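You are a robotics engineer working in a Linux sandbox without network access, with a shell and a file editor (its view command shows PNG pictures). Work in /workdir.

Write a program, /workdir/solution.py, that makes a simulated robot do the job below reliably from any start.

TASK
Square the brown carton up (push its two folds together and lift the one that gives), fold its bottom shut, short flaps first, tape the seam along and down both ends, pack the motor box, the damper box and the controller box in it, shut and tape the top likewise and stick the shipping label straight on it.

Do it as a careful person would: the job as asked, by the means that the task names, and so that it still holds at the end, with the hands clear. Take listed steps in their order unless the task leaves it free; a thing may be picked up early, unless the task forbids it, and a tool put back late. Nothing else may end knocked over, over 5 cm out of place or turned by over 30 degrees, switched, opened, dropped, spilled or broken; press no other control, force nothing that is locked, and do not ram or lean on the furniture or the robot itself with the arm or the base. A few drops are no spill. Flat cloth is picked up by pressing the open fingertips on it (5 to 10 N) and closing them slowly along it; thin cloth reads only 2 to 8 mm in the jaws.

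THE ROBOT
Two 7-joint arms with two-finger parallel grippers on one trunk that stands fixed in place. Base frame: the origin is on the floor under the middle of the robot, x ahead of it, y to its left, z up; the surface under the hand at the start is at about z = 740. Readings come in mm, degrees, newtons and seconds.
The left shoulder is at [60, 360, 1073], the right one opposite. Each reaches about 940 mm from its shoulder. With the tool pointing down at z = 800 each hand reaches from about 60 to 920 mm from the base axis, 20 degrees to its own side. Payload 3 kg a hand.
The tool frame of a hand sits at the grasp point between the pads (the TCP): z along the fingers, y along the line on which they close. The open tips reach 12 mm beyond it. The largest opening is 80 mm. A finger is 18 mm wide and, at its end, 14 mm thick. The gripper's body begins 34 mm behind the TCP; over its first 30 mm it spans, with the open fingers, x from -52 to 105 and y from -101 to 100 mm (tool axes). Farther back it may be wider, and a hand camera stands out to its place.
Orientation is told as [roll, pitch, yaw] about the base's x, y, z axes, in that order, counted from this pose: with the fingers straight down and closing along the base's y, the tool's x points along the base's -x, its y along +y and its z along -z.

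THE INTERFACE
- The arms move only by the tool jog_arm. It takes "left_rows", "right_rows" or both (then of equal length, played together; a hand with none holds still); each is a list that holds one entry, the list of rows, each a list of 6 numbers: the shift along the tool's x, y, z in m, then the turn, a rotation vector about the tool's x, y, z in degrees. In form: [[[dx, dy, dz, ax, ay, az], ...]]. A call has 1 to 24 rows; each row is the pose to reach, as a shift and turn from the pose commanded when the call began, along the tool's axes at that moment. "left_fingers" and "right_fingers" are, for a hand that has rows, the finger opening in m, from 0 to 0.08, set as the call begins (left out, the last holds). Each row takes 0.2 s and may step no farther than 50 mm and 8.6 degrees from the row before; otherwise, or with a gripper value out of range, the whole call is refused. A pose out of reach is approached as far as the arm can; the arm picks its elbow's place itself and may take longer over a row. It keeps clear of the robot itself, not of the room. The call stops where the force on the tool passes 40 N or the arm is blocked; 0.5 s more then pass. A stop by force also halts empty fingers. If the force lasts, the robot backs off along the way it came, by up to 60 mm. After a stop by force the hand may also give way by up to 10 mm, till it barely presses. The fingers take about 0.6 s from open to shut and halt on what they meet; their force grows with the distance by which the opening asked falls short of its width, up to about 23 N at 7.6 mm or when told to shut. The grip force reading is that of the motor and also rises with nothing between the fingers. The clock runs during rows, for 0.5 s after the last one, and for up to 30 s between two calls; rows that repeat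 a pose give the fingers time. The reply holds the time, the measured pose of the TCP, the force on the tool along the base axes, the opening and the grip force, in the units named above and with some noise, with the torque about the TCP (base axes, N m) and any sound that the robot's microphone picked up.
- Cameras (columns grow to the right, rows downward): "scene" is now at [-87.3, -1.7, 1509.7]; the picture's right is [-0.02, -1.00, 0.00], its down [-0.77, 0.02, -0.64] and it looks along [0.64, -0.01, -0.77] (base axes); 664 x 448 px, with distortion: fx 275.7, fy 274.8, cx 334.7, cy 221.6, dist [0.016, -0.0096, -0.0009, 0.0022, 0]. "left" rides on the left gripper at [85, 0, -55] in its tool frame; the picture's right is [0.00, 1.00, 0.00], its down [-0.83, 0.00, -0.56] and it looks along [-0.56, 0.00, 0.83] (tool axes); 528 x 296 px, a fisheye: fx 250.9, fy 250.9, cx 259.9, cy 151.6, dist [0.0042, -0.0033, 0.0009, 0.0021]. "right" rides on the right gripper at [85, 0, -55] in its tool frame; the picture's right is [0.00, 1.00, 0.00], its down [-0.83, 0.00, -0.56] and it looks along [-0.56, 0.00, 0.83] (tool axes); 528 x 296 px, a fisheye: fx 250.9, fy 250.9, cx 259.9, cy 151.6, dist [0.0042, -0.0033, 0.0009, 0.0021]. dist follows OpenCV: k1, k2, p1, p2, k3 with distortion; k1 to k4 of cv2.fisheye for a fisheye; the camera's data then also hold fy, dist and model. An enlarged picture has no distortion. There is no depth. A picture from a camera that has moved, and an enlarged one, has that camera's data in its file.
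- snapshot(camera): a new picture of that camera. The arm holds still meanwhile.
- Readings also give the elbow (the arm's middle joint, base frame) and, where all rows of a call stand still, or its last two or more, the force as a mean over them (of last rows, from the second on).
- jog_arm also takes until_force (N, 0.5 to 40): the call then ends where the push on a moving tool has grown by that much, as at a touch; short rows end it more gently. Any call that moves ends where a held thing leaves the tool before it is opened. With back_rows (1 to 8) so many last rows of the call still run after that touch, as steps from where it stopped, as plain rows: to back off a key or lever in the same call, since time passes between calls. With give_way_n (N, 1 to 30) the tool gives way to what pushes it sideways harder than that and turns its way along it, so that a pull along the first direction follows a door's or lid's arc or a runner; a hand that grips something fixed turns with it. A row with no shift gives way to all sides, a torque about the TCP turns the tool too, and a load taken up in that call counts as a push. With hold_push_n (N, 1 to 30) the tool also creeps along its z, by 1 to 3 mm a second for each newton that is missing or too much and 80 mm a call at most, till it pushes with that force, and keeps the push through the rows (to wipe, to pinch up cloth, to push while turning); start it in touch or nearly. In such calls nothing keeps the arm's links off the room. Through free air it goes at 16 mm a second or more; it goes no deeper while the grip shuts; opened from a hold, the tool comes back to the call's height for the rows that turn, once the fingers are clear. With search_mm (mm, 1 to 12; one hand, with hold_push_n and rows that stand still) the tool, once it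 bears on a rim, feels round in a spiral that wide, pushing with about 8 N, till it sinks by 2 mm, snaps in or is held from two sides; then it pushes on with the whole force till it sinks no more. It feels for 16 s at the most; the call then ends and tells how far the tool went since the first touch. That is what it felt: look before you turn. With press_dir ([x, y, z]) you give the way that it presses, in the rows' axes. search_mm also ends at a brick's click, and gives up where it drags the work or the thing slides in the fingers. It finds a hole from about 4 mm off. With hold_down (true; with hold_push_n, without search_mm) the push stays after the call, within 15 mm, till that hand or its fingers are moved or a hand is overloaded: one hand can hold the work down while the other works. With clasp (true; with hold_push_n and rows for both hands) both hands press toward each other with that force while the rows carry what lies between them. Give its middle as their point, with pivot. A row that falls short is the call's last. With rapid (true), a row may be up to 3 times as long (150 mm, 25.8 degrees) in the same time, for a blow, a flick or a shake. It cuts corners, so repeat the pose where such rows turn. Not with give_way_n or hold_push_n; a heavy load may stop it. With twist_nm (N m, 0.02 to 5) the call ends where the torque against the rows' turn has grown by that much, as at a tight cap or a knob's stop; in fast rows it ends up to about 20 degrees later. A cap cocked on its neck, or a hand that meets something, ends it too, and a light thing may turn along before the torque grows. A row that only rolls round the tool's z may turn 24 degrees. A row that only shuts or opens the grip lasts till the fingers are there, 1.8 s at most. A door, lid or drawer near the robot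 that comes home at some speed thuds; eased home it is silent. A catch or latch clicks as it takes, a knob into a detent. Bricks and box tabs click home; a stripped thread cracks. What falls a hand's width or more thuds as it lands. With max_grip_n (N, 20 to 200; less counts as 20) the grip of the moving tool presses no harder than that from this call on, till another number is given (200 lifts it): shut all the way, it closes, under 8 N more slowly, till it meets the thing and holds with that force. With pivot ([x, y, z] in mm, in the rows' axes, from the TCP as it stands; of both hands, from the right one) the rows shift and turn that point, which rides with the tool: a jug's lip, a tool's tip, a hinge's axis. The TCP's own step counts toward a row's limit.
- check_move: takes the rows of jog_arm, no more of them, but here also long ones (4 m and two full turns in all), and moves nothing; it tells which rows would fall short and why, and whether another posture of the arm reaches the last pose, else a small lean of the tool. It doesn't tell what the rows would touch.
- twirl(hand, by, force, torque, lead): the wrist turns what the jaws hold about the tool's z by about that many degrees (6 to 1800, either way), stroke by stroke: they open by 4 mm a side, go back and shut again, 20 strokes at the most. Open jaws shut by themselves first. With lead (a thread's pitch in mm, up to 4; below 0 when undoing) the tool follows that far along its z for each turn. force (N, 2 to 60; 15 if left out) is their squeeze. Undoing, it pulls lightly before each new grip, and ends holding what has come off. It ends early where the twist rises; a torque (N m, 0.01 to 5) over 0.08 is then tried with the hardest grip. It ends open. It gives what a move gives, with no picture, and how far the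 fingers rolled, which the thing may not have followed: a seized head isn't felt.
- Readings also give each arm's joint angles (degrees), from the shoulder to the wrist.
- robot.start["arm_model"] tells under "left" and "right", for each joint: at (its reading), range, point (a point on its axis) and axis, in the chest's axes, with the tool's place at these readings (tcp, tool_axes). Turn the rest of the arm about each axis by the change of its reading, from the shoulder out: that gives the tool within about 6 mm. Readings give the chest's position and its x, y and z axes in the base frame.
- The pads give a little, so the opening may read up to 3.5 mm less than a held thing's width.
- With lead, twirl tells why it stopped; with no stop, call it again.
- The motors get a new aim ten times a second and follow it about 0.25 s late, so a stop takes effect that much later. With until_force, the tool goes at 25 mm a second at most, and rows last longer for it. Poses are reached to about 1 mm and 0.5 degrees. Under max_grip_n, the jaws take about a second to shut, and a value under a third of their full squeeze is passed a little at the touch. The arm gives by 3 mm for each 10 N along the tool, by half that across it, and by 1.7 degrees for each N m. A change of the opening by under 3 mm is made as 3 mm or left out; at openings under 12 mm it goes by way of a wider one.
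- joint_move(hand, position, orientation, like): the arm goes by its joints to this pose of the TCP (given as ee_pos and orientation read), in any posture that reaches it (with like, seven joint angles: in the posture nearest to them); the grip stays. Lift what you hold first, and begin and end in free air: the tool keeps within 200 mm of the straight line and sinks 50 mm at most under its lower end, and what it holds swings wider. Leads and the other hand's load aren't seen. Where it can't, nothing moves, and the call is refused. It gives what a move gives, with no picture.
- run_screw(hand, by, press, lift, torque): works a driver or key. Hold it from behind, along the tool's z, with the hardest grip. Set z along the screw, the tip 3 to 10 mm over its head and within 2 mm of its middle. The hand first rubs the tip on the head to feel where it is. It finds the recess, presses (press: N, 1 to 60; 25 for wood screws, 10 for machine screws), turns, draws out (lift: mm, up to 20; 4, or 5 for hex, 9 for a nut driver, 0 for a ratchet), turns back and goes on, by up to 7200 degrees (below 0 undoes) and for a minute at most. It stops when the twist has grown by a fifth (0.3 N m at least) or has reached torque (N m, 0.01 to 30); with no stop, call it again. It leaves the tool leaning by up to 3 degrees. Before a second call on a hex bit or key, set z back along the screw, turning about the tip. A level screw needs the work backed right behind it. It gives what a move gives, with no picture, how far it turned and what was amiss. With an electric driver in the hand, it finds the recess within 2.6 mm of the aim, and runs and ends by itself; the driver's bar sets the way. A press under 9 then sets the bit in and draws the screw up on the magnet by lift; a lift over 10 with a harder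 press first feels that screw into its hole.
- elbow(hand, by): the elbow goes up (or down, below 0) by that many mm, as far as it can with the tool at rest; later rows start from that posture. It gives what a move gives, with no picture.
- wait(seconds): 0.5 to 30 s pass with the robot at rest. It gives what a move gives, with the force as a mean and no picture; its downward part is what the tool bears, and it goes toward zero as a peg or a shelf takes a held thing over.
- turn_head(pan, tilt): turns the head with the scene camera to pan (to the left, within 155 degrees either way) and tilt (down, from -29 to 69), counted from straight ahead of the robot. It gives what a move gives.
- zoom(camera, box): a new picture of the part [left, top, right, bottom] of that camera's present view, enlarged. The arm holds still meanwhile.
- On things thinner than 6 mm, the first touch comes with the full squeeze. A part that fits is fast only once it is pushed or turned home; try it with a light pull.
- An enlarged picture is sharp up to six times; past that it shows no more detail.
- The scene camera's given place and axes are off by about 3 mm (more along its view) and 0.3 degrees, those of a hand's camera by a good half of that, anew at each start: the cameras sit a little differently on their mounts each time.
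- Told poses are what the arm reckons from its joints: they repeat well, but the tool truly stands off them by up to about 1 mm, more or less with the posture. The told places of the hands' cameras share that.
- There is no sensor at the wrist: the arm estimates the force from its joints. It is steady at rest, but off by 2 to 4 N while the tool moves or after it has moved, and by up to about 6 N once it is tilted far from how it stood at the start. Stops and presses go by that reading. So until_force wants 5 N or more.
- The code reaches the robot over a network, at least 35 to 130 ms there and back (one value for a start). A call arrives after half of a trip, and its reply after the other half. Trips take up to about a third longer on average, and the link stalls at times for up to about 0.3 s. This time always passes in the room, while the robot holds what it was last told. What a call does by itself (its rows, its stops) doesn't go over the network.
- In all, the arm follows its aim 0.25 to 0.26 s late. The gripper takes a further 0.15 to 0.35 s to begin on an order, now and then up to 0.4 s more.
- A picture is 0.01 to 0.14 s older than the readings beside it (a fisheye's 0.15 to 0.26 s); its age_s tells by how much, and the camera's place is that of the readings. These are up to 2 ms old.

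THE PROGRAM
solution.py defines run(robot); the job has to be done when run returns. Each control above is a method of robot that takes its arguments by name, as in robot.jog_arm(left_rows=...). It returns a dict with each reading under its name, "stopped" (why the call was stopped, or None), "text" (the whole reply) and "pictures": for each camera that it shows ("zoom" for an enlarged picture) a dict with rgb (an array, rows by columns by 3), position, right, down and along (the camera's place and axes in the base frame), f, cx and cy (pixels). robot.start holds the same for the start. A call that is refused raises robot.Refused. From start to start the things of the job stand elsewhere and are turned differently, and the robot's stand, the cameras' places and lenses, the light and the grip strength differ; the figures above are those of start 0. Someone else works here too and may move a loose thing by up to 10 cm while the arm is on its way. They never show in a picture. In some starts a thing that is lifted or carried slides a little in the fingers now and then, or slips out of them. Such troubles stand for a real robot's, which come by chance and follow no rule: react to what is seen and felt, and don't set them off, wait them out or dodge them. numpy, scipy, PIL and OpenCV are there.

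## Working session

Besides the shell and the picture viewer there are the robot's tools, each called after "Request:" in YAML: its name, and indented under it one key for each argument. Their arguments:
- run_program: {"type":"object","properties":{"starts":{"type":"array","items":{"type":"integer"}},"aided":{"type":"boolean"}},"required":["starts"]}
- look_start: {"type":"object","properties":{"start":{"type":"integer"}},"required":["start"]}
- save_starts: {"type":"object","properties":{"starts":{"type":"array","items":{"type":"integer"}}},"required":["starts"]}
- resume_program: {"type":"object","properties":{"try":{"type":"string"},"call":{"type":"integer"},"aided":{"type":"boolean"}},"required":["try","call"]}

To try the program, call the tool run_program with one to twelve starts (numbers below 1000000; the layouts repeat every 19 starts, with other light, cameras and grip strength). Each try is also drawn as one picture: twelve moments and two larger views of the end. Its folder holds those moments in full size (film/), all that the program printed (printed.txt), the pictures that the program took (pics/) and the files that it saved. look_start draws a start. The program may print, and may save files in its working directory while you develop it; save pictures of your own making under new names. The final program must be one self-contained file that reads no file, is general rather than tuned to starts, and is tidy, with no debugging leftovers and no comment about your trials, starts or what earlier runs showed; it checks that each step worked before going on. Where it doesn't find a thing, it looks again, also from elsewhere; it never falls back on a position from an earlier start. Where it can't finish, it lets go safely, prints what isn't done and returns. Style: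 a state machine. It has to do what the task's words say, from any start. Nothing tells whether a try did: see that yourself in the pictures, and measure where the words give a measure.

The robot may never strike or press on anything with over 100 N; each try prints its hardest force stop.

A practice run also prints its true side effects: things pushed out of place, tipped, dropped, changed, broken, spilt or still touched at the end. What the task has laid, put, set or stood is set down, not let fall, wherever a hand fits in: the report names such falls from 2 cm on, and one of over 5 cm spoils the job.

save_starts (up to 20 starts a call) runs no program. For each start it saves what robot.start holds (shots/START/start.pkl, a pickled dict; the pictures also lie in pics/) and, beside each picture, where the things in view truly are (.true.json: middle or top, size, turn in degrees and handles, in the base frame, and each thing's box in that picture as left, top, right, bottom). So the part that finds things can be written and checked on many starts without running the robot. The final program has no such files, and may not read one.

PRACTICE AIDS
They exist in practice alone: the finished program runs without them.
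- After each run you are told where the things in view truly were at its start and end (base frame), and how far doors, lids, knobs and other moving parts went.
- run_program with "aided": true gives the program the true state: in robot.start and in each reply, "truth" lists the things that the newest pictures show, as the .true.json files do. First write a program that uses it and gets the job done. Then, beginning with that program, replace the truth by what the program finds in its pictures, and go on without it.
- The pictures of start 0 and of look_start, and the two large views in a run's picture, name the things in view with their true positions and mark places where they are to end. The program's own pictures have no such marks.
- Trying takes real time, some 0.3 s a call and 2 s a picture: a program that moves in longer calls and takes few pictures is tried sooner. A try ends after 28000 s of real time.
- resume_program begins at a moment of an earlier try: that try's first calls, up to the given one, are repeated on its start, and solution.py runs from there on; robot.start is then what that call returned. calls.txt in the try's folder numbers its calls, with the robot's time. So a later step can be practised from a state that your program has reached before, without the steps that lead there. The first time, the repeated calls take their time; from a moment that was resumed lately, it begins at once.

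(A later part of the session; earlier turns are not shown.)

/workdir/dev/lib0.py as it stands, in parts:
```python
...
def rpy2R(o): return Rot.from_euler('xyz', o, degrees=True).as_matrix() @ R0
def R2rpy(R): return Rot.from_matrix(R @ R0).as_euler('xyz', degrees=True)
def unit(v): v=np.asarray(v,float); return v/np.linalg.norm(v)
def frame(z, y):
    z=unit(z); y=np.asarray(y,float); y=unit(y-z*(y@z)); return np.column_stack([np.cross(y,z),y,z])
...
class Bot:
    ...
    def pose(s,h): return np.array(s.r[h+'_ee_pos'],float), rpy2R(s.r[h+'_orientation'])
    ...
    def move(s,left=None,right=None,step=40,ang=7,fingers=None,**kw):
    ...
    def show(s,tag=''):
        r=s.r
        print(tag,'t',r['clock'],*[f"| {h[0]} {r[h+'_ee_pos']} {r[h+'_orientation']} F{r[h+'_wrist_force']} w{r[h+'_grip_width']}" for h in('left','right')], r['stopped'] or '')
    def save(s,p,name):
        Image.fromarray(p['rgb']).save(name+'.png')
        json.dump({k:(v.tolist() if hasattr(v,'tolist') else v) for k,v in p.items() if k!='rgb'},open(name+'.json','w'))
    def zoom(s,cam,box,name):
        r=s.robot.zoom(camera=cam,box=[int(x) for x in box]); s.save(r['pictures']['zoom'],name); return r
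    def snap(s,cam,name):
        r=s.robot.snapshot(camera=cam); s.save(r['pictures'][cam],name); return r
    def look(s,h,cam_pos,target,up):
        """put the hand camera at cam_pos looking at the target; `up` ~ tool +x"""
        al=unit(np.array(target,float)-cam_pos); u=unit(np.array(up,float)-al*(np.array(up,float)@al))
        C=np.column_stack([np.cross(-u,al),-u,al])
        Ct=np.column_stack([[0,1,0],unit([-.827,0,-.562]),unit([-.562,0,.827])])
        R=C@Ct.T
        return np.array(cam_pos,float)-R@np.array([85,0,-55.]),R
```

```bash
cd /workdir; head -c 3500 runs/003_start0/printed.txt; ls runs/003_start0 runs/003_start0/pics; cat runs/003_start0/calls.txt | cut -c1-200
cat > tmp/mm.py <<'EOF'
import sys
from PIL import Image, ImageDraw
out=sys.argv[1]; cols=int(sys.argv[2]); fs=sys.argv[3:]
ims=[Image.open(f).convert('RGB') for f in fs]
w=max(i.width for i in ims); h=max(i.height for i in ims)
rows=(len(ims)+cols-1)//cols
M=Image.new('RGB',(w*cols,h*rows))
for k,i in enumerate(ims):
    ImageDraw.Draw(i).text((3,3),fs[k].split('/')[-1],fill=(255,0,255))
    M.paste(i,((k%cols)*w,(k//cols)*h))
if M.width>1600: M=M.resize((1600,int(M.height*1600/M.width)),Image.LANCZOS)
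M.save(out)
EOF
R=runs/003_start0; python3 tmp/mm.py tmp/a.png 2 $R/sheet.png $R/sheet2.png $R/sheet3.png;  python3 tmp/mm.py tmp/b.png 3 $R/gz0.png $R/gz1.png $R/gz2.png $R/g0.png $R/g1.png $R/g2.png
```

```text
clock: 1.9
left_ee_pos: [449.8, 450.2, 1049.6]
left_orientation: [-0.1, -0.1, 0.0]
left_wrist_force: [0.5, -0.5, 0.0]
left_moment: [0.09, -0.17, -0.21]
left_grip_width: 80.0
left_grasp_force: 0.0
left_joint angles: [-7.6, -24.6, -5.3, 147.2, -2.5, 57.3, -11.0]
left_elbow: [3.0, 360.0, 1395.1]
right_ee_pos: [399.7, -450.1, 1049.3]
right_orientation: [0.3, -0.1, 0.1]
right_wrist_force: [1.0, -0.6, -0.2]
right_moment: [-0.01, 0.01, -0.07]
right_grip_width: 80.0
right_grasp_force: 0.0
right_joint angles: [-1.6, -35.0, -12.8, 154.7, -8.2, 59.9, -8.2]
right_elbow: [-56.0, -375.0, 1377.9]
left joints allow a turn about the tool's z of: [240.0, -180.0]
right joints allow a turn about the tool's z of: [190.0, -250.0]
chest position: [0.1, 0.1, 1072.9]
chest axes: [[1.0, -0.0001, -0.0002], [0.0001, 1.0, 0.0], [0.0002, 0.0, 1.0]]
head pan, tilt: [-1.2, 50.3]
['stopped', 'text', 'clock', 'left_ee_pos', 'left_orientation', 'left_wrist_force', 'left_moment', 'left_grip_width', 'left_grasp_force', 'left_joint angles', 'left_elbow', 'right_ee_pos', 'right_orientation', 'right_wrist_force', 'right_moment', 'right_grip_width', 'right_grasp_force', 'right_joint angles', 'right_elbow', "left joints allow a turn about the tool's z of", "right joints allow a turn about the tool's z of", 'chest position', 'chest axes', 'head pan, tilt', 'truth', 'pictures'] []
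 t 4.6 | l [449.7, 449.5, 1050.2] [0.0, -0.1, 0.0] F[-1.0, -0.8, -0.3] w80.0 | r [651.7, -440.3, 963.2] [-0.2, 26.3, -0.3] F[1.7, -1.2, -0.2] w80.0 
 t 7.5 | l [449.8, 449.4, 1049.9] [0.0, 0.0, 0.0] F[0.5, -0.5, 0.0] w80.0 | r [654.5, -353.6, 882.6] [-40.2, 18.9, -15.3] F[2.6, -0.9, 0.8] w80.0 
 t 10.9 | l [449.8, 449.8, 1049.7] [0.0, 0.0, 0.0] F[-0.3, 0.5, -0.7] w80.0 | r [654.3, -543.8, 885.9] [44.1, 18.4, 16.8] F[-1.0, -0.2, 1.4] w80.0 
[{'name': 'brown carton', 'centre': [576.0, -64.0, 742.0], 'size': [220.0, 101.0, 4.0], 'yaw': -103.0, 'tilt': 0, 'foot_top_z': [740.0, 743.0]}, {'name': 'motor box', 'centre': [430.0, 62.0, 765.0], 'size': [56.0, 56.0, 50.0], 'yaw': 165.0, 'tilt': 0, 'foot_top_z': [740.0, 790.0]}, {'name': 'brown carton inside', 'top': [532.0, -54.0, 818.0], 'size': [208.0, 138.0], 'yaw': -103.0}, {'name': 'damper box', 'centre': [417.0, 157.0, 757.0], 'size': [45.0, 70.0, 35.0], 'yaw': -59.0, 'tilt': 0, 'foot_top_z': [740.0, 775.0]}, {'name': 'controller box', 'centre': [529.0, 243.0, 755.0], 'size': [90.0, 52.0, 30.0], 'yaw': 60.0, 'tilt': 0, 'foot_top_z': [740.0, 770.0]}, {'name': 'shipping label', 'centre': [680.0, 153.0, 815.0], 'size': [76.0, 114.0, 0.0], 'yaw': -53.0, 'tilt': 0, 'foot_top_z': [814.0, 816.0]}, {'name': 'red tape gun', 'centre': [554.0, -462.0, 769.0], 'size': [307.0, 125.0, 58.0], 'yaw': 14.0, 'tilt': 0, 'foot_top_z': [740.0, 798.0], 'handles': [[468.0, -502.0, 769.0]]}, {'name': 'spare tape roll', 'centre': [845.0, -555.0, 764.0], 'size': [108.0, 108.0, 48.0], 'yaw': -90.0, 'tilt': 0, 'foot_top_z': [740.0, 788.0]}, {'name': 'spinner cap', 'centre': [675.0, -755.0, 751.0], 'size': [22.0, 22.0, 23.0], 'yaw': -90.0, 'tilt': 0, 'foot_top_z': [740.0, 763.0]}, {'name': 'landing cloth', 'centre': [495.0, 389.0, 760.0], 'corners': [[381.0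, 452.0, 753.0], [431.0, 314.0, 758.0], [543.0, 324.0, 760.0], [579.0, 479.0, 753.0]], 'top_z': 797.0, 'own_corners': [[521.0, 489.0, 741.0], [556.0, 410.0, 756.0], [526.0, 338.0, 782.0], [378.0, 426.0, 741.0]], 'lies_open': 0.23}, {'name': 'spare tape roll', 'centre': [935.0, -455.0, 764.0], 'size': [108.0, 108.0, 48.0], 'yaw': -90.0runs/003_start0:
calls.txt
film
film.png
g0.json
g0.png
g1.json
g1.png
g2.json
g2.png
gz0.json
gz0.png
gz1.json
gz1.png
gz2.json
gz2.png
pics
printed.txt
sheet.json
sheet.png
sheet2.json
sheet2.png
sheet3.json
sheet3.png
solution.py

runs/003_start0/pics:
000_left.json
000_left.png
000_right.json
000_right.png
000_scene.json
000_scene.png
002_zoom.json
002_zoom.png
003_zoom.json
003_zoom.png
004_zoom.json
004_zoom.png
006_right.json
006_right.png
007_zoom.json
007_zoom.png
010_right.json
010_right.png
011_zoom.json
011_zoom.png
013_right.json
013_right.png
014_zoom.json
014_zoom.png
1 1.9 s jog_arm
2 2.0 s zoom
3 2.2 s zoom
4 2.5 s zoom
5 4.6 s jog_arm
6 4.7 s snapshot
7 4.8 s zoom
8 7.5 s jog_arm
9 7.6 s snapshot
10 7.7 s zoom
11 10.9 s jog_arm
12 10.9 s snapshot
13 11.1 s zoom
```

View /workdir/tmp/a.png

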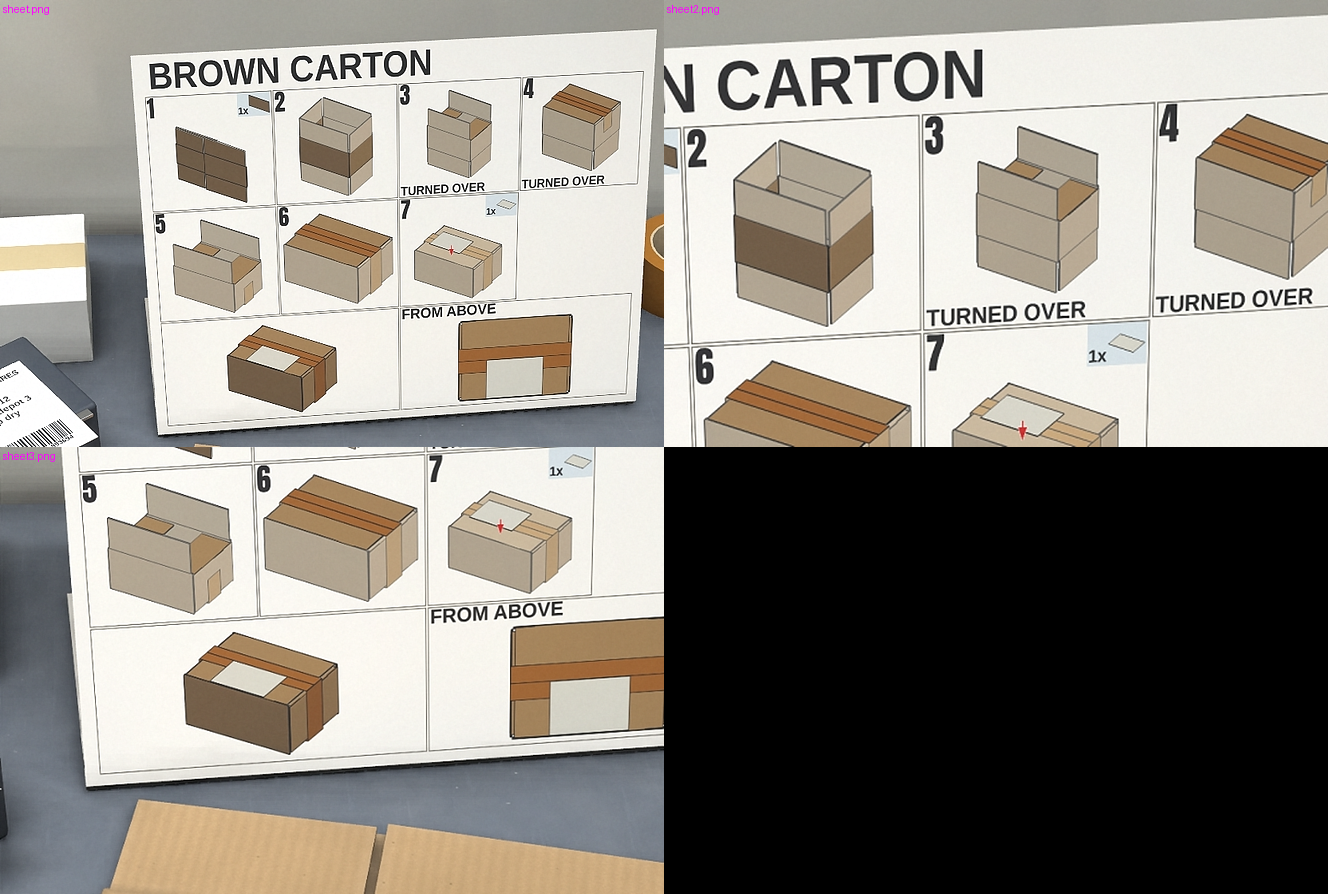

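View /workdir/tmp/b.png

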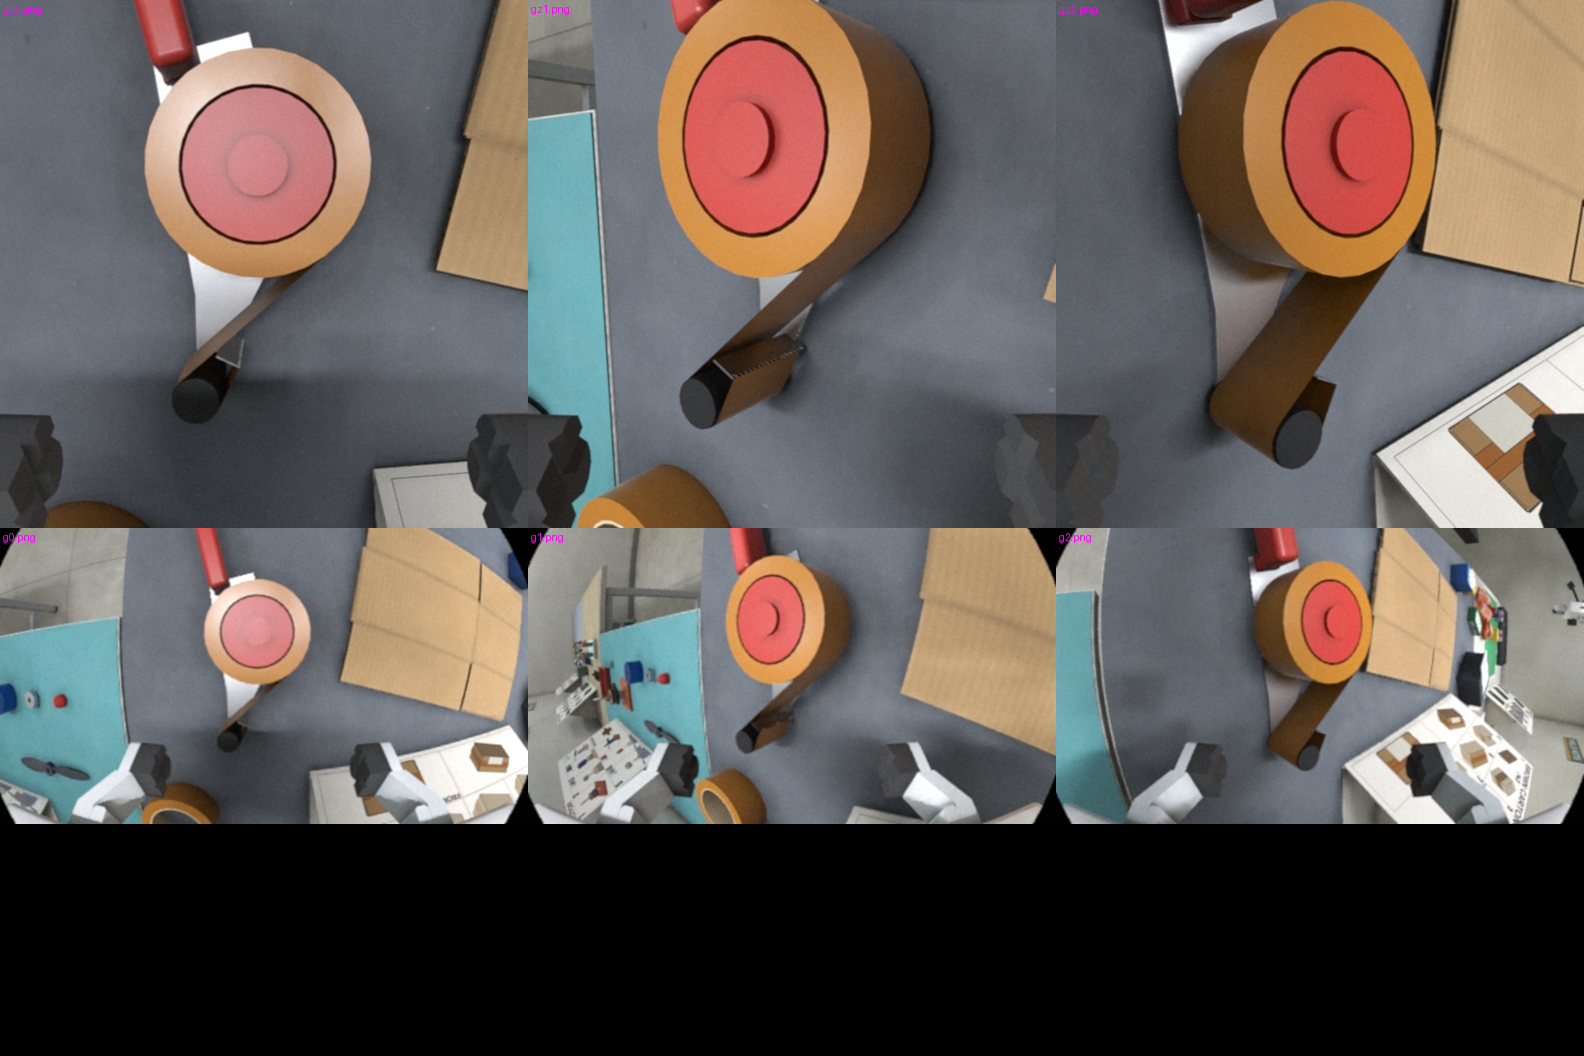

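```bash
cd /workdir; pip list 2>/dev/null | head -30; cat > dev/t.py <<'EOF'
def run(robot):
    b=Bot(robot)
    b.move(left=([400,450,1100],None))
    P=np.array([480,-150,1000.])
    b.move(right=(P,frame([0,0,-1],[0,1,0])))
    def shot(name,campos,tgt,up,box=(120,5,410,291)):
        p,R=b.look('left',np.array(campos,float),tgt,up)
        try:
            robot_r=robot.joint_move(hand='left',position=list(p),orientation=list(R2rpy(R)))
            b.r=robot_r; b.cmd['left']=b.pose('left')
        except robot.Refused as e:
            print('refused',e); return
        b.show(name)
        b.zoom('left',box,name)
        json.dump({'p':b.r['right_ee_pos'],'o':b.r['right_orientation']},open(name+'_hand.json','w'))
    shot('side',(480,250,1060),(480,-150,1060),(0,0,1))
    shot('sidez',(480,100,1020),(480,-150,1020),(0,0,1),(190,80,330,220))
    b.move(right=(P,frame([0,0,-1],[-1,0,0])))
    shot('front',(480,250,1060),(480,-150,1060),(0,0,1))
    shot('frontz',(480,100,1020),(480,-150,1020),(0,0,1),(190,80,330,220))
    b.move(right=(P,frame([0,0,-1],[-1,0,0])),fingers={'right':0})
    robot.wait(seconds=1)
    b.zoom('left',(190,80,330,220),'frontc')
    json.dump({'p':b.r['right_ee_pos'],'o':b.r['right_orientation']},open('frontc_hand.json','w'))
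EOF
cat dev/lib0.py dev/t.py > solution.py
```

```text
(no output)
```

Request:
run_program:
  starts: [0]

```text
start 0: the program ran to its end; ended at 9 s after 10 calls; force stops 0; side effects: none; picture: runs/004_start0/film.png
truly, at the start (base frame, mm): brown carton middle [576.0, -64.0, 742.0], turned -103.0 degrees; motor box middle [430.0, 62.0, 765.0], turned 165.0 degrees; brown carton inside top [532.0, -54.0, 818.0], turned -103.0 degrees; damper box middle [417.0, 157.0, 757.0], turned -59.0 degrees; controller box middle [529.0, 243.0, 755.0], turned 60.0 degrees; shipping label middle [680.0, 153.0, 815.0], turned -53.0 degrees; brown carton back wall middle [543.0, -210.0, 751.0], turned to 178.0 degrees (shut 90.0, open 0.0); brown carton back bottom flap middle [456.0, -190.0, 751.0], turned to 0.0 degrees (shut 90.0, open 0.0); brown carton back top flap middle [630.0, -230.0, 751.0], turned to 0.0 degrees (shut 90.0, open 0.0); landing cloth middle [495.0, 389.0, 760.0], its own corners [[521.0, 489.0, 741.0], [556.0, 410.0, 756.0], [526.0, 338.0, 782.0], [378.0, 426.0, 741.0]], 23% lying open; brown carton front bottom flap middle [489.0, -44.0, 742.0], turned to 0.0 degrees (shut 90.0, open 0.0); brown carton left wall middle [584.0, -30.0, 748.0], turned to 2.0 degrees (shut 90.0, open 0.0); brown carton left bottom flap middle [501.0, -11.0, 748.0], turned to 0.0 degrees (shut 90.0, open 0.0); brown carton front top flap middle [663.0, -83.0, 742.0], turned to 0.0 degrees (shut 90.0, open 0.0); brown carton left top flap middle [666.0, -48.0, 748.0], turned to 0.0 degrees (shut 90.0, open 0.0); label feeder middle [701.0, 168.0, 777.0], turned -53.0 degrees
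truly, at the end (base frame, mm): brown carton middle [576.0, -64.0, 742.0], turned -103.0 degrees; motor box middle [430.0, 62.0, 765.0], turned 165.0 degrees; brown carton inside top [532.0, -54.0, 818.0], turned -103.0 degrees; damper box middle [417.0, 157.0, 757.0], turned -59.0 degrees; controller box middle [529.0, 243.0, 755.0], turned 60.0 degrees; shipping label middle [680.0, 153.0, 815.0], turned -53.0 degrees; brown carton back bottom flap middle [456.0, -190.0, 751.0], turned to 0.0 degrees (shut 90.0, open 0.0); brown carton back wall middle [543.0, -210.0, 751.0], turned to 178.0 degrees (shut 90.0, open 0.0); brown carton front bottom flap middle [489.0, -44.0, 742.0], turned to 0.0 degrees (shut 90.0, open 0.0); brown carton left bottom flap middle [501.0, -11.0, 748.0], turned to 0.0 degrees (shut 90.0, open 0.0); brown carton left wall middle [584.0, -30.0, 748.0], turned to 2.0 degrees (shut 90.0, open 0.0); brown carton back top flap middle [630.0, -230.0, 751.0], turned to 0.0 degrees (shut 90.0, open 0.0); brown carton front top flap middle [663.0, -83.0, 742.0], turned to 0.0 degrees (shut 90.0, open 0.0); brown carton left top flap middle [666.0, -48.0, 748.0], turned to 0.0 degrees (shut 90.0, open 0.0); landing cloth middle [495.0, 389.0, 760.0], its own corners [[521.0, 489.0, 741.0], [556.0, 410.0, 756.0], [526.0, 338.0, 782.0], [378.0, 426.0, 741.0]], 23% lying open; spare motor middle [445.0, 630.0, 763.0], turned -90.0 degrees
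truly, parts that move: brown carton back wall turns from 90 (shut) to 0 (open) degrees: 178 at the start, 178 to 178 on the way, 178 at the end; brown carton back bottom flap turns from 90 (shut) to 0 (open) degrees: 0 at the start, 0 to 0 on the way, 0 at the end; brown carton back top flap turns from 90 (shut) to 0 (open) degrees: 0 at the start, 0 to 0 on the way, 0 at the end; brown carton front bottom flap turns from 90 (shut) to 0 (open) degrees: 0 at the start, 0 to 0 on the way, 0 at the end; brown carton left wall turns from 90 (shut) to 0 (open) degrees: 2 at the start, 2 to 2 on the way, 2 at the end; brown carton left bottom flap turns from 90 (shut) to 0 (open) degrees: 0 at the start, 0 to 0 on the way, 0 at the end; brown carton front top flap turns from 90 (shut) to 0 (open) degrees: 0 at the start, 0 to 0 on the way, 0 at the end; brown carton left top flap turns from 90 (shut) to 0 (open) degrees: 0 at the start, 0 to 0 on the way, 0 at the end
refused it found no way there; nothing moved
refused it found no way there; nothing moved
refused it found no way there; nothing moved
refused it found no way there; nothing moved
```

```bash
cd /workdir; python3 -c "
import pickle
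d=pickle.load(open('shots/0/start.pkl','rb'))
import pprint
pprint.pprint(d['arm_model'],width=200)
import importlib
for m in ['mujoco','matplotlib','numba','sklearn','skimage','torch','scipy','cv2','numpy']:
    try: print(m, importlib.import_module(m).__version__)
    except Exception as e: print(m,'no')
"; which gcc g++ cc
cat > dev/t.py <<'EOF'
def run(robot):
    b=Bot(robot)
    b.move(left=([400,500,1100],None))
    cam=np.array(robot.start['pictures']['scene']['position'])
    P=np.array([450,-100,1050.])
    d=unit(P+[0,0,50]-cam)
    side=unit(np.cross(d,[0,0,1])); dn=np.cross(d,side)
    def shot(name,R,f=None):
        b.move(right=(P,R),fingers=None if f is None else {'right':f}); robot.wait(seconds=1); b.show(name)
        b.zoom('scene',(290,60,480,230),name)
        json.dump({'p':b.r['right_ee_pos'],'o':b.r['right_orientation']},open(name+'_hand.json','w'))
        b.zoom('scene',(330,140,440,215),name+'z')
        json.dump({'p':b.r['right_ee_pos'],'o':b.r['right_orientation']},open(name+'z_hand.json','w'))
    z=-side; z=unit([0,0,-1]) 
    shot('front',frame(dn,-side))
    shot('frontc',frame(dn,-side),0)
    shot('side',frame(dn,d),80)
    shot('side2',frame(dn,-d),80)
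EOF
cat dev/lib0.py dev/t.py > solution.py
```

```text
{'left': {'at': [-0.87, -10.37, 4.54, 131.94, 0.95, 58.39, 3.12],
          'axis': [[0.0, 0.0, -1.0], [-0.0151, 0.9999, 0.0], [0.1799, 0.0027, -0.9837], [0.0627, 0.9979, 0.0142], [-0.8505, 0.046, 0.524], [0.054, 0.9985, 0.0001], [-0.0001, -0.0001, 1.0]],
          'point': [[60.0, 360.0, 0.0], [60.0, 360.0, 0.0], [3.2, 359.1, 310.8], [84.1, 353.8, 325.6], [453.8, 332.5, 194.7], [453.8, 332.5, 194.7], [541.7, 327.7, 87.7]],
          'range': [[-164.0, 164.0], [-99.0, 99.0], [-164.0, 164.0], [6.0, 174.0], [-164.0, 164.0], [-33.0, 179.0], [-209.0, 119.0]],
          'slides': [False, False, False, False, False, False, False],
          'tcp': [541.7, 327.7, -12.3],
          'tool_axes': [[-1.0, -0.0004, -0.0001], [-0.0004, 1.0, 0.0001], [0.0001, 0.0001, -1.0]]},
 'right': {'at': [13.29, -7.36, 5.76, 133.06, 0.92, 54.3, 18.47],
           'axis': [[0.0, 0.0, 1.0], [-0.2299, 0.9732, 0.0], [-0.1247, -0.0295, 0.9918], [-0.3257, 0.9454, -0.0129], [0.77, 0.2573, -0.5839], [-0.3168, 0.9485, 0.0001], [-0.0005, 0.0, -1.0]],
           'point': [[60.0, -360.0, 0.0], [60.0, -360.0, 0.0], [20.6, -369.3, 313.4], [97.9, -342.5, 323.9], [438.8, -227.2, 166.6], [438.8, -227.2, 166.6], [522.3, -199.4, 59.6]],
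           'range': [[-164.0, 164.0], [-99.0, 99.0], [-164.0, 164.0], [6.0, 174.0], [-164.0, 164.0], [-33.0, 179.0], [-209.0, 119.0]],
           'slides': [False, False, False, False, False, False, False],
           'tcp': [522.2, -199.4, -40.4],
           'tool_axes': [[-1.0, 0.0001, 0.0005], [0.0001, 1.0, 0.0], [-0.0005, 0.0, -1.0]]}}
mujoco 3.10.0
matplotlib no
numba no
sklearn no
skimage no
torch no
scipy 1.16.1
cv2 4.12.0
numpy 2.3.5
which: no gcc in (/usr/local/sbin:/usr/local/bin:/usr/sbin:/usr/bin:/sbin:/bin)
which: no g++ in (/usr/local/sbin:/usr/local/bin:/usr/sbin:/usr/bin:/sbin:/bin)
which: no cc in (/usr/local/sbin:/usr/local/bin:/usr/sbin:/usr/bin:/sbin:/bin)
```

Request:
run_program:
  starts: [0]

```text
start 0: the program ran to its end; ended at 23 s after 18 calls; force stops 0; side effects: none; picture: runs/005_start0/film.png
truly, at the start (base frame, mm): brown carton middle [576.0, -64.0, 742.0], turned -103.0 degrees; motor box middle [430.0, 62.0, 765.0], turned 165.0 degrees; brown carton inside top [532.0, -54.0, 818.0], turned -103.0 degrees; damper box middle [417.0, 157.0, 757.0], turned -59.0 degrees; controller box middle [529.0, 243.0, 755.0], turned 60.0 degrees; shipping label middle [680.0, 153.0, 815.0], turned -53.0 degrees; brown carton back wall middle [543.0, -210.0, 751.0], turned to 178.0 degrees (shut 90.0, open 0.0); brown carton back bottom flap middle [456.0, -190.0, 751.0], turned to 0.0 degrees (shut 90.0, open 0.0); brown carton back top flap middle [630.0, -230.0, 751.0], turned to 0.0 degrees (shut 90.0, open 0.0); landing cloth middle [495.0, 389.0, 760.0], its own corners [[521.0, 489.0, 741.0], [556.0, 410.0, 756.0], [526.0, 338.0, 782.0], [378.0, 426.0, 741.0]], 23% lying open; brown carton front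 bottom flap middle [489.0, -44.0, 742.0], turned to 0.0 degrees (shut 90.0, open 0.0); brown carton left wall middle [584.0, -30.0, 748.0], turned to 2.0 degrees (shut 90.0, open 0.0); brown carton left bottom flap middle [501.0, -11.0, 748.0], turned to 0.0 degrees (shut 90.0, open 0.0); brown carton front top flap middle [663.0, -83.0, 742.0], turned to 0.0 degrees (shut 90.0, open 0.0); brown carton left top flap middle [666.0, -48.0, 748.0], turned to 0.0 degrees (shut 90.0, open 0.0); label feeder middle [701.0, 168.0, 777.0], turned -53.0 degrees
truly, at the end (base frame, mm): brown carton middle [576.0, -64.0, 742.0], turned -103.0 degrees; motor box middle [430.0, 62.0, 765.0], turned 165.0 degrees; brown carton inside top [532.0, -54.0, 818.0], turned -103.0 degrees; damper box middle [417.0, 157.0, 757.0], turned -59.0 degrees; controller box middle [529.0, 243.0, 755.0], turned 60.0 degrees; shipping label middle [680.0, 153.0, 815.0], turned -53.0 degrees; brown carton back bottom flap middle [456.0, -190.0, 751.0], turned to 0.0 degrees (shut 90.0, open 0.0); brown carton front bottom flap middle [489.0, -44.0, 742.0], turned to 0.0 degrees (shut 90.0, open 0.0); brown carton left bottom flap middle [501.0, -11.0, 748.0], turned to 0.0 degrees (shut 90.0, open 0.0); brown carton back wall middle [543.0, -210.0, 751.0], turned to 178.0 degrees (shut 90.0, open 0.0); brown carton left wall middle [584.0, -30.0, 748.0], turned to 2.0 degrees (shut 90.0, open 0.0); spare motor middle [445.0, 630.0, 763.0], turned -90.0 degrees; landing cloth middle [495.0, 389.0, 760.0], its own corners [[521.0, 489.0, 741.0], [556.0, 410.0, 756.0], [526.0, 338.0, 782.0], [378.0, 426.0, 741.0]], 23% lying open; brown carton back top flap middle [630.0, -230.0, 751.0], turned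 to 0.0 degrees (shut 90.0, open 0.0); brown carton front top flap middle [663.0, -83.0, 742.0], turned to 0.0 degrees (shut 90.0, open 0.0); brown carton left top flap middle [666.0, -48.0, 748.0], turned to 0.0 degrees (shut 90.0, open 0.0)
truly, parts that move: brown carton back wall turns from 90 (shut) to 0 (open) degrees: 178 at the start, 178 to 178 on the way, 178 at the end; brown carton back bottom flap turns from 90 (shut) to 0 (open) degrees: 0 at the start, 0 to 0 on the way, 0 at the end; brown carton back top flap turns from 90 (shut) to 0 (open) degrees: 0 at the start, 0 to 0 on the way, 0 at the end; brown carton front bottom flap turns from 90 (shut) to 0 (open) degrees: 0 at the start, 0 to 0 on the way, 0 at the end; brown carton left wall turns from 90 (shut) to 0 (open) degrees: 2 at the start, 2 to 2 on the way, 2 at the end; brown carton left bottom flap turns from 90 (shut) to 0 (open) degrees: 0 at the start, 0 to 0 on the way, 0 at the end; brown carton front top flap turns from 90 (shut) to 0 (open) degrees: 0 at the start, 0 to 0 on the way, 0 at the end; brown carton left top flap turns from 90 (shut) to 0 (open) degrees: 0 at the start, 0 to 0 on the way, 0 at the end
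front t 3.5 | l [399.8, 500.1, 1099.6] [0.0, 0.0, 0.0] F[0.5, -0.9, 0.2] w80.0 | r [449.3, -99.6, 1050.0] [-0.1, 36.7, -10.5] F[0.2, -1.7, 0.3] w80.0 
frontc t 7.3 | l [399.9, 500.2, 1099.6] [0.0, 0.0, 0.0] F[0.4, -1.0, 0.1] w80.0 | r [449.5, -100.0, 1049.7] [0.0, 36.8, -10.5] F[0.7, -1.3, 0.0] w0.0 
side t 12.8 | l [400.0, 499.9, 1099.6] [0.0, 0.0, 0.0] F[0.3, -0.1, 0.5] w80.0 | r [450.4, -100.9, 1049.8] [-36.9, 0.2, -100.3] F[1.8, -1.9, -1.3] w80.0 
side2 t 21.1 | l [400.1, 499.5, 1099.7] [0.0, 0.0, 0.0] F[0.9, 0.8, 0.1] w80.0 | r [449.9, -100.1, 1050.1] [37.1, 0.1, 79.7] F[1.6, 0.0, -1.0] w80.0
```

```bash
cd /workdir; cat > tmp/grid.py <<'EOF'
import sys,json,numpy as np,cv2
sys.path.insert(0,'dev')
from lib0 import *
def proj(c,P):
    d=np.atleast_2d(P)-np.array(c['position']); z=d@np.array(c['along'])
    return np.stack([c['f']*(d@np.array(c['right']))/z+c['cx'],c['f']*(d@np.array(c['down']))/z+c['cy']],1)
R_=sys.argv[1]
for n,ax in (('front',1),('frontz',1),('frontcz',1),('side',0),('sidez',0),('side2',0),('side2z',0)):
    c=json.load(open(f'{R_}/{n}.json')); h=json.load(open(f'{R_}/{n}_hand.json'))
    im=cv2.imread(f'{R_}/{n}.png'); im=cv2.resize(im,None,fx=1.5,fy=1.5,interpolation=cv2.INTER_CUBIC)
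    p=np.array(h['p']);R=rpy2R(h['o'])
    st=20
    def L(a,b_,col):
        q=(proj(c,np.array([p+R@a,p+R@b_]))+.5)*1.5-.5
        cv2.line(im,tuple(q[0].round().astype(int)),tuple(q[1].round().astype(int)),col,1)
    for u in range(-120,141,st):
        a=np.zeros(3);a[ax]=u;a[2]=-240;b_=a.copy();b_[2]=20;L(a,b_,(0,0,255) if u==0 else (0,255,0) if u%100 else (255,0,0))
    for w in range(-240,21,st):
        a=np.zeros(3);a[ax]=-120;a[2]=w;b_=a.copy();b_[ax]=140;L(a,b_,(0,0,255) if w==0 else (0,255,0) if w%100 else (255,0,0))
    cv2.imwrite(f'tmp/h_{n}.png',im)
EOF
python3 tmp/grid.py runs/005_start0; python3 tmp/mm.py tmp/a.png 2 tmp/h_front.png tmp/h_side.png tmp/h_frontz.png tmp/h_side2.png
```

```text
(no output)
```

View /workdir/tmp/a.png

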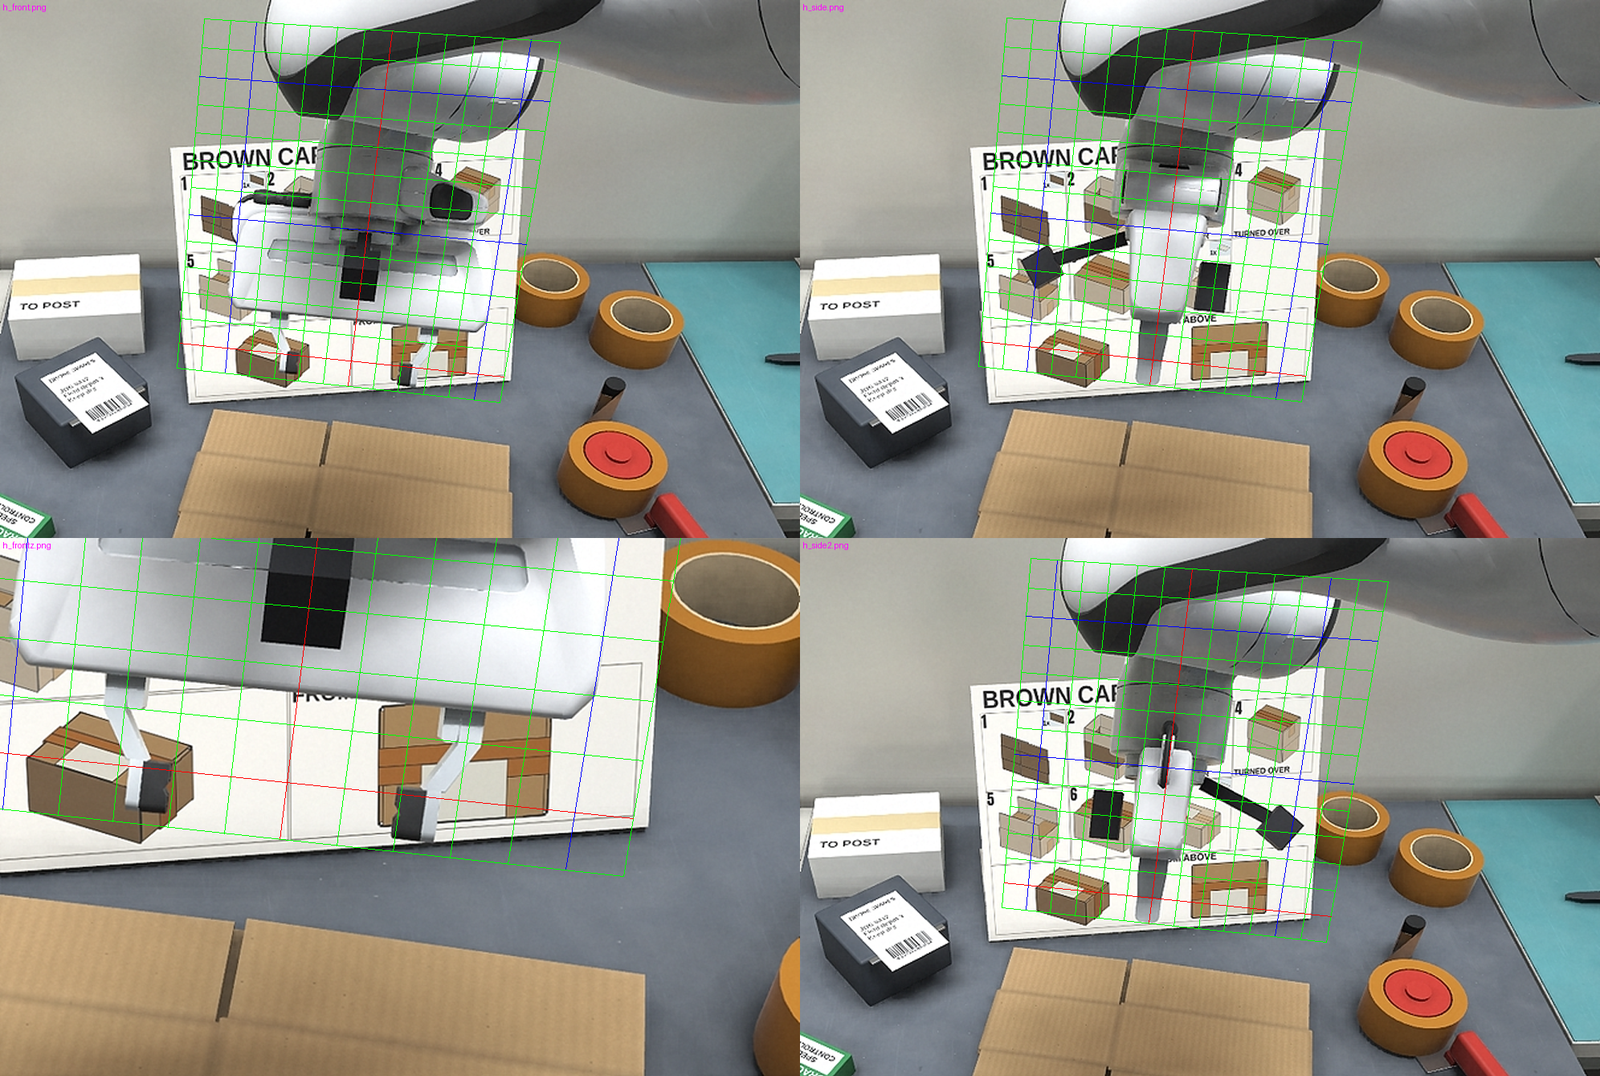

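```bash
cd /workdir; cat >> dev/lib0.py <<'EOF'
def thing(r,name):
    for t in r.get('truth',[]):
        if t['name']==name: return t
def carton_state(b,cam='scene'):
    r=b.robot.snapshot(camera=cam)
    s=[]
    for t in r.get('truth',[]):
        if t['name']=='brown carton': s.append(f"C{t['centre']} yaw{t['yaw']} tilt{t['tilt']}")
        elif 'now' in t: s.append(f"{t['name'][13:]}={t['now']}")
    print('   STATE t=%.1f'%r['clock'],'; '.join(sorted(s)))
    return r
Z=np.array([0,0,1.])
EOF
cat > dev/t.py <<'EOF'
def run(robot):
    b=Bot(robot)
    c=thing(robot.start,'brown carton'); C=np.array(c['centre']); C[2]=740
    a=np.radians(c['yaw']); u=np.array([np.cos(a),np.sin(a),0]); v=np.cross(Z,u)
    def P(U,V,W): return C+U*u+V*v+W*Z
    RL=frame(-Z,v); RR=frame(-Z,v)
    print(RL,RR,u,v)
    b.move(left=(P(-130,0,150),RL),right=(P(282,0,150),RR),fingers={'left':50,'right':50}); b.show()
    b.move(left=(P(-130,0,13.5),RL),right=(P(282,0,13.5),RR),step=25); b.show()
    b.move(left=(P(-120,0,13.5),RL),right=(P(275,0,13.5),RR),step=25); b.show()
    b.snap('right','r0'); b.zoom('scene',(280,150,480,290),'s0')
    b.move(right=(P(255,0,13.5),RR),step=2,until_force=8); b.show()
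    carton_state(b); b.zoom('scene',(280,150,480,290),'s1')
    p=b.pose('right')[0]; U0=(p-C)@u
    print('U0',U0)
    Rr=U0-110-9
    for th in (5,10,20,30,45,60):
        t=np.radians(th)
        b.move(right=(P(110+9+(Rr-2)*np.cos(t),0,13.5+Rr*np.sin(t)),RR),step=8); b.show(th)
        carton_state(b)
    b.zoom('scene',(280,150,480,290),'s2')
EOF
cat dev/lib0.py dev/t.py > solution.py
```

```text
(no output)
```

Request:
run_program:
  starts: [5]
  aided: true

```text
start 5: the program crashed; ended at 9 s after 7 calls; force stops 0; side effects: ship carton is still touched; ship carton right is still touched; ship carton left is still touched; picture: runs/006_start5/film.png
truly, at the start (base frame, mm): brown carton middle [605.0, -264.0, 742.0], turned -85.0 degrees; motor box middle [489.0, -48.0, 765.0], turned 121.0 degrees; brown carton inside top [561.0, -268.0, 818.0], turned -85.0 degrees; damper box middle [478.0, 47.0, 757.0], turned 40.0 degrees; controller box middle [583.0, 98.0, 755.0], turned 84.0 degrees; shipping label middle [697.0, -33.0, 815.0], turned -106.0 degrees; brown carton back bottom flap middle [529.0, -421.0, 751.0], turned to 0.0 degrees (shut 90.0, open 0.0); brown carton back wall middle [618.0, -414.0, 751.0], turned to 178.0 degrees (shut 90.0, open 0.0); brown carton front bottom flap middle [517.0, -272.0, 742.0], turned to 0.0 degrees (shut 90.0, open 0.0); landing cloth middle [545.0, 239.0, 760.0], its own corners [[571.0, 339.0, 741.0], [606.0, 260.0, 756.0], [576.0, 188.0, 782.0], [428.0, 276.0, 741.0]], 23% lying open; brown carton left bottom flap middle [518.0, -236.0, 748.0], turned to 0.0 degrees (shut 90.0, open 0.0); brown carton back top flap middle [706.0, -406.0, 751.0], turned to 0.0 degrees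 (shut 90.0, open 0.0); brown carton left wall middle [603.0, -229.0, 748.0], turned to 2.0 degrees (shut 90.0, open 0.0); brown carton front top flap middle [694.0, -257.0, 742.0], turned to 0.0 degrees (shut 90.0, open 0.0); label feeder middle [723.0, -40.0, 777.0], turned -106.0 degrees; brown carton left top flap middle [687.0, -222.0, 748.0], turned to 0.0 degrees (shut 90.0, open 0.0)
truly, at the end (base frame, mm): brown carton middle [605.0, -261.0, 742.0], turned -85.0 degrees; motor box middle [489.0, -48.0, 765.0], turned 121.0 degrees; brown carton inside top [561.0, -264.0, 818.0], turned -85.0 degrees; damper box middle [478.0, 47.0, 757.0], turned 40.0 degrees; controller box middle [583.0, 98.0, 755.0], turned 84.0 degrees; shipping label middle [697.0, -33.0, 815.0], turned -106.0 degrees; brown carton left wall middle [602.0, -226.0, 748.0], turned to 2.0 degrees (shut 90.0, open 0.0); red tape gun middle [603.0, -654.0, 769.0], turned 11.0 degrees; brown carton left bottom flap middle [518.0, -233.0, 748.0], turned to 0.0 degrees (shut 90.0, open 0.0); brown carton back wall middle [618.0, -410.0, 751.0], turned to 178.0 degrees (shut 90.0, open 0.0); brown carton right bottom flap middle [536.0, -452.0, 744.0], turned to -0.0 degrees (shut 90.0, open 0.0); brown carton left top flap middle [687.0, -218.0, 748.0], turned to 0.0 degrees (shut 90.0, open 0.0); brown carton front bottom flap middle [517.0, -268.0, 742.0], turned to 0.0 degrees (shut 90.0, open 0.0); brown carton back top flap middle [706.0, -403.0, 751.0], turned to 0.0 degrees (shut 90.0, open 0.0); brown carton back bottom flap middle [529.0, -417.0, 751.0], turned to 0.0 degrees (shut 90.0, open 0.0); brown carton front top flap middle [694.0, -253.0, 742.0], turned to 0.0 degrees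 (shut 90.0, open 0.0)
truly, parts that move: brown carton back bottom flap turns from 90 (shut) to 0 (open) degrees: 0 at the start, 0 to 0 on the way, 0 at the end; brown carton back wall turns from 90 (shut) to 0 (open) degrees: 178 at the start, 178 to 178 on the way, 178 at the end; brown carton front bottom flap turns from 90 (shut) to 0 (open) degrees: 0 at the start, 0 to 0 on the way, 0 at the end; brown carton left bottom flap turns from 90 (shut) to 0 (open) degrees: 0 at the start, 0 to 0 on the way, 0 at the end; brown carton back top flap turns from 90 (shut) to 0 (open) degrees: 0 at the start, 0 to 0 on the way, 0 at the end; brown carton left wall turns from 90 (shut) to 0 (open) degrees: 2 at the start, 2 to 2 on the way, 2 at the end; brown carton front top flap turns from 90 (shut) to 0 (open) degrees: 0 at the start, 0 to 0 on the way, 0 at the end; brown carton left top flap turns from 90 (shut) to 0 (open) degrees: 0 at the start, 0 to 0 on the way, 0 at the end
[[-0.08715574  0.9961947  -0.        ]
 [ 0.9961947   0.08715574 -0.        ]
 [ 0.          0.         -1.        ]] [[-0.08715574  0.9961947  -0.        ]
 [ 0.9961947   0.08715574 -0.        ]
 [ 0.          0.         -1.        ]] [ 0.08715574 -0.9961947   0.        ] [ 0.9961947   0.08715574 -0.        ]
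 t 3.2 | l [593.2, -134.1, 890.8] [-0.1, 0.2, -85.2] F[-0.6, 0.5, -0.6] w50.0 | r [629.1, -545.2, 891.0] [0.0, 0.0, -85.2] F[-0.9, 0.8, -0.1] w50.0 
 t 4.9 | l [593.7, -134.7, 753.5] [-0.1, 0.1, -85.0] F[-0.5, 0.1, 0.6] w50.0 | r [629.0, -545.0, 753.6] [0.0, 0.0, -85.0] F[-1.3, -0.1, 1.6] w50.0 
 t 5.8 | l [594.3, -144.0, 753.8] [-0.1, 0.2, -84.9] F[0.2, 1.3, -0.5] w50.0 | r [628.5, -538.8, 753.5] [0.0, -0.1, -85.0] F[-1.6, -1.1, 0.1] w50.0 
STOP stopped in row 9 (right hand): the force on the tool changed by as much as was asked; the commanded pose now lies on the row's line, as far along as the tool got
 t 8.4 | l [594.4, -142.2, 753.3] [-0.1, 0.4, -85.1] F[0.3, 0.0, -0.6] w50.0 | r [627.7, -528.7, 754.2] [0.0, -0.1, -85.0] F[-1.4, -1.0, -0.3] w50.0 stopped in row 9 (right hand): the force on the tool changed by as much as was asked; the commanded pose now lies on the row's line, as far along as the tool got
Traceback (most recent call last):
  File "solution.py", line 89, in run
    carton_state(b); b.zoom('scene',(280,150,480,290),'s1')
    ~~~~~~~~~~~~^^^
  File "solution.py", line 74, in carton_state
    print('   STATE t=%.1f'%r['clock'],'; '.join(sorted(s)))
                            ~^^^^^^^^^
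KeyError: 'clock'
```

```bash
cd /workdir; sed -i "s/print('   STATE t=%.1f'%r\['clock'\],/print('   STATE',/" dev/lib0.py; cat > dev/t.py <<'EOF'
def run(robot):
    b=Bot(robot)
    c=thing(robot.start,'brown carton'); C=np.array(c['centre']); C[2]=740
    a=np.radians(c['yaw']); u=np.array([np.cos(a),np.sin(a),0]); v=np.cross(Z,u)
    def P(U,V,W): return C+U*u+V*v+W*Z
    RL=frame(-Z,v); RR=frame(-Z,v)
    b.move(left=(P(-130,0,150),RL),right=(P(282,0,150),RR),fingers={'left':50,'right':50}); b.show()
    b.move(left=(P(-130,0,13.5),RL),right=(P(282,0,13.5),RR),step=25); b.show()
    b.move(left=(P(-120,0,13.5),RL),right=(P(275,0,13.5),RR),step=25); b.show()
    b.move(right=(P(262,0,13.5),RR),step=3); b.show()
    b.zoom('right',(130,60,400,296),'r0')
    for th in (2,5,10,20,30,45,60):
        t=np.radians(th)
        b.move(right=(P(110+9+(143)*np.cos(t),0,13.5+148*np.sin(t)),RR),step=6); b.show(th)
        carton_state(b)
    b.zoom('scene',(280,150,480,290),'s2')
    b.move(right=(P(330,0,150),RR),step=6); b.show(th)
    carton_state(b)
    robot.wait(seconds=10)
    carton_state(b)
EOF
cat dev/lib0.py dev/t.py > solution.py
```

```text
(no output)
```

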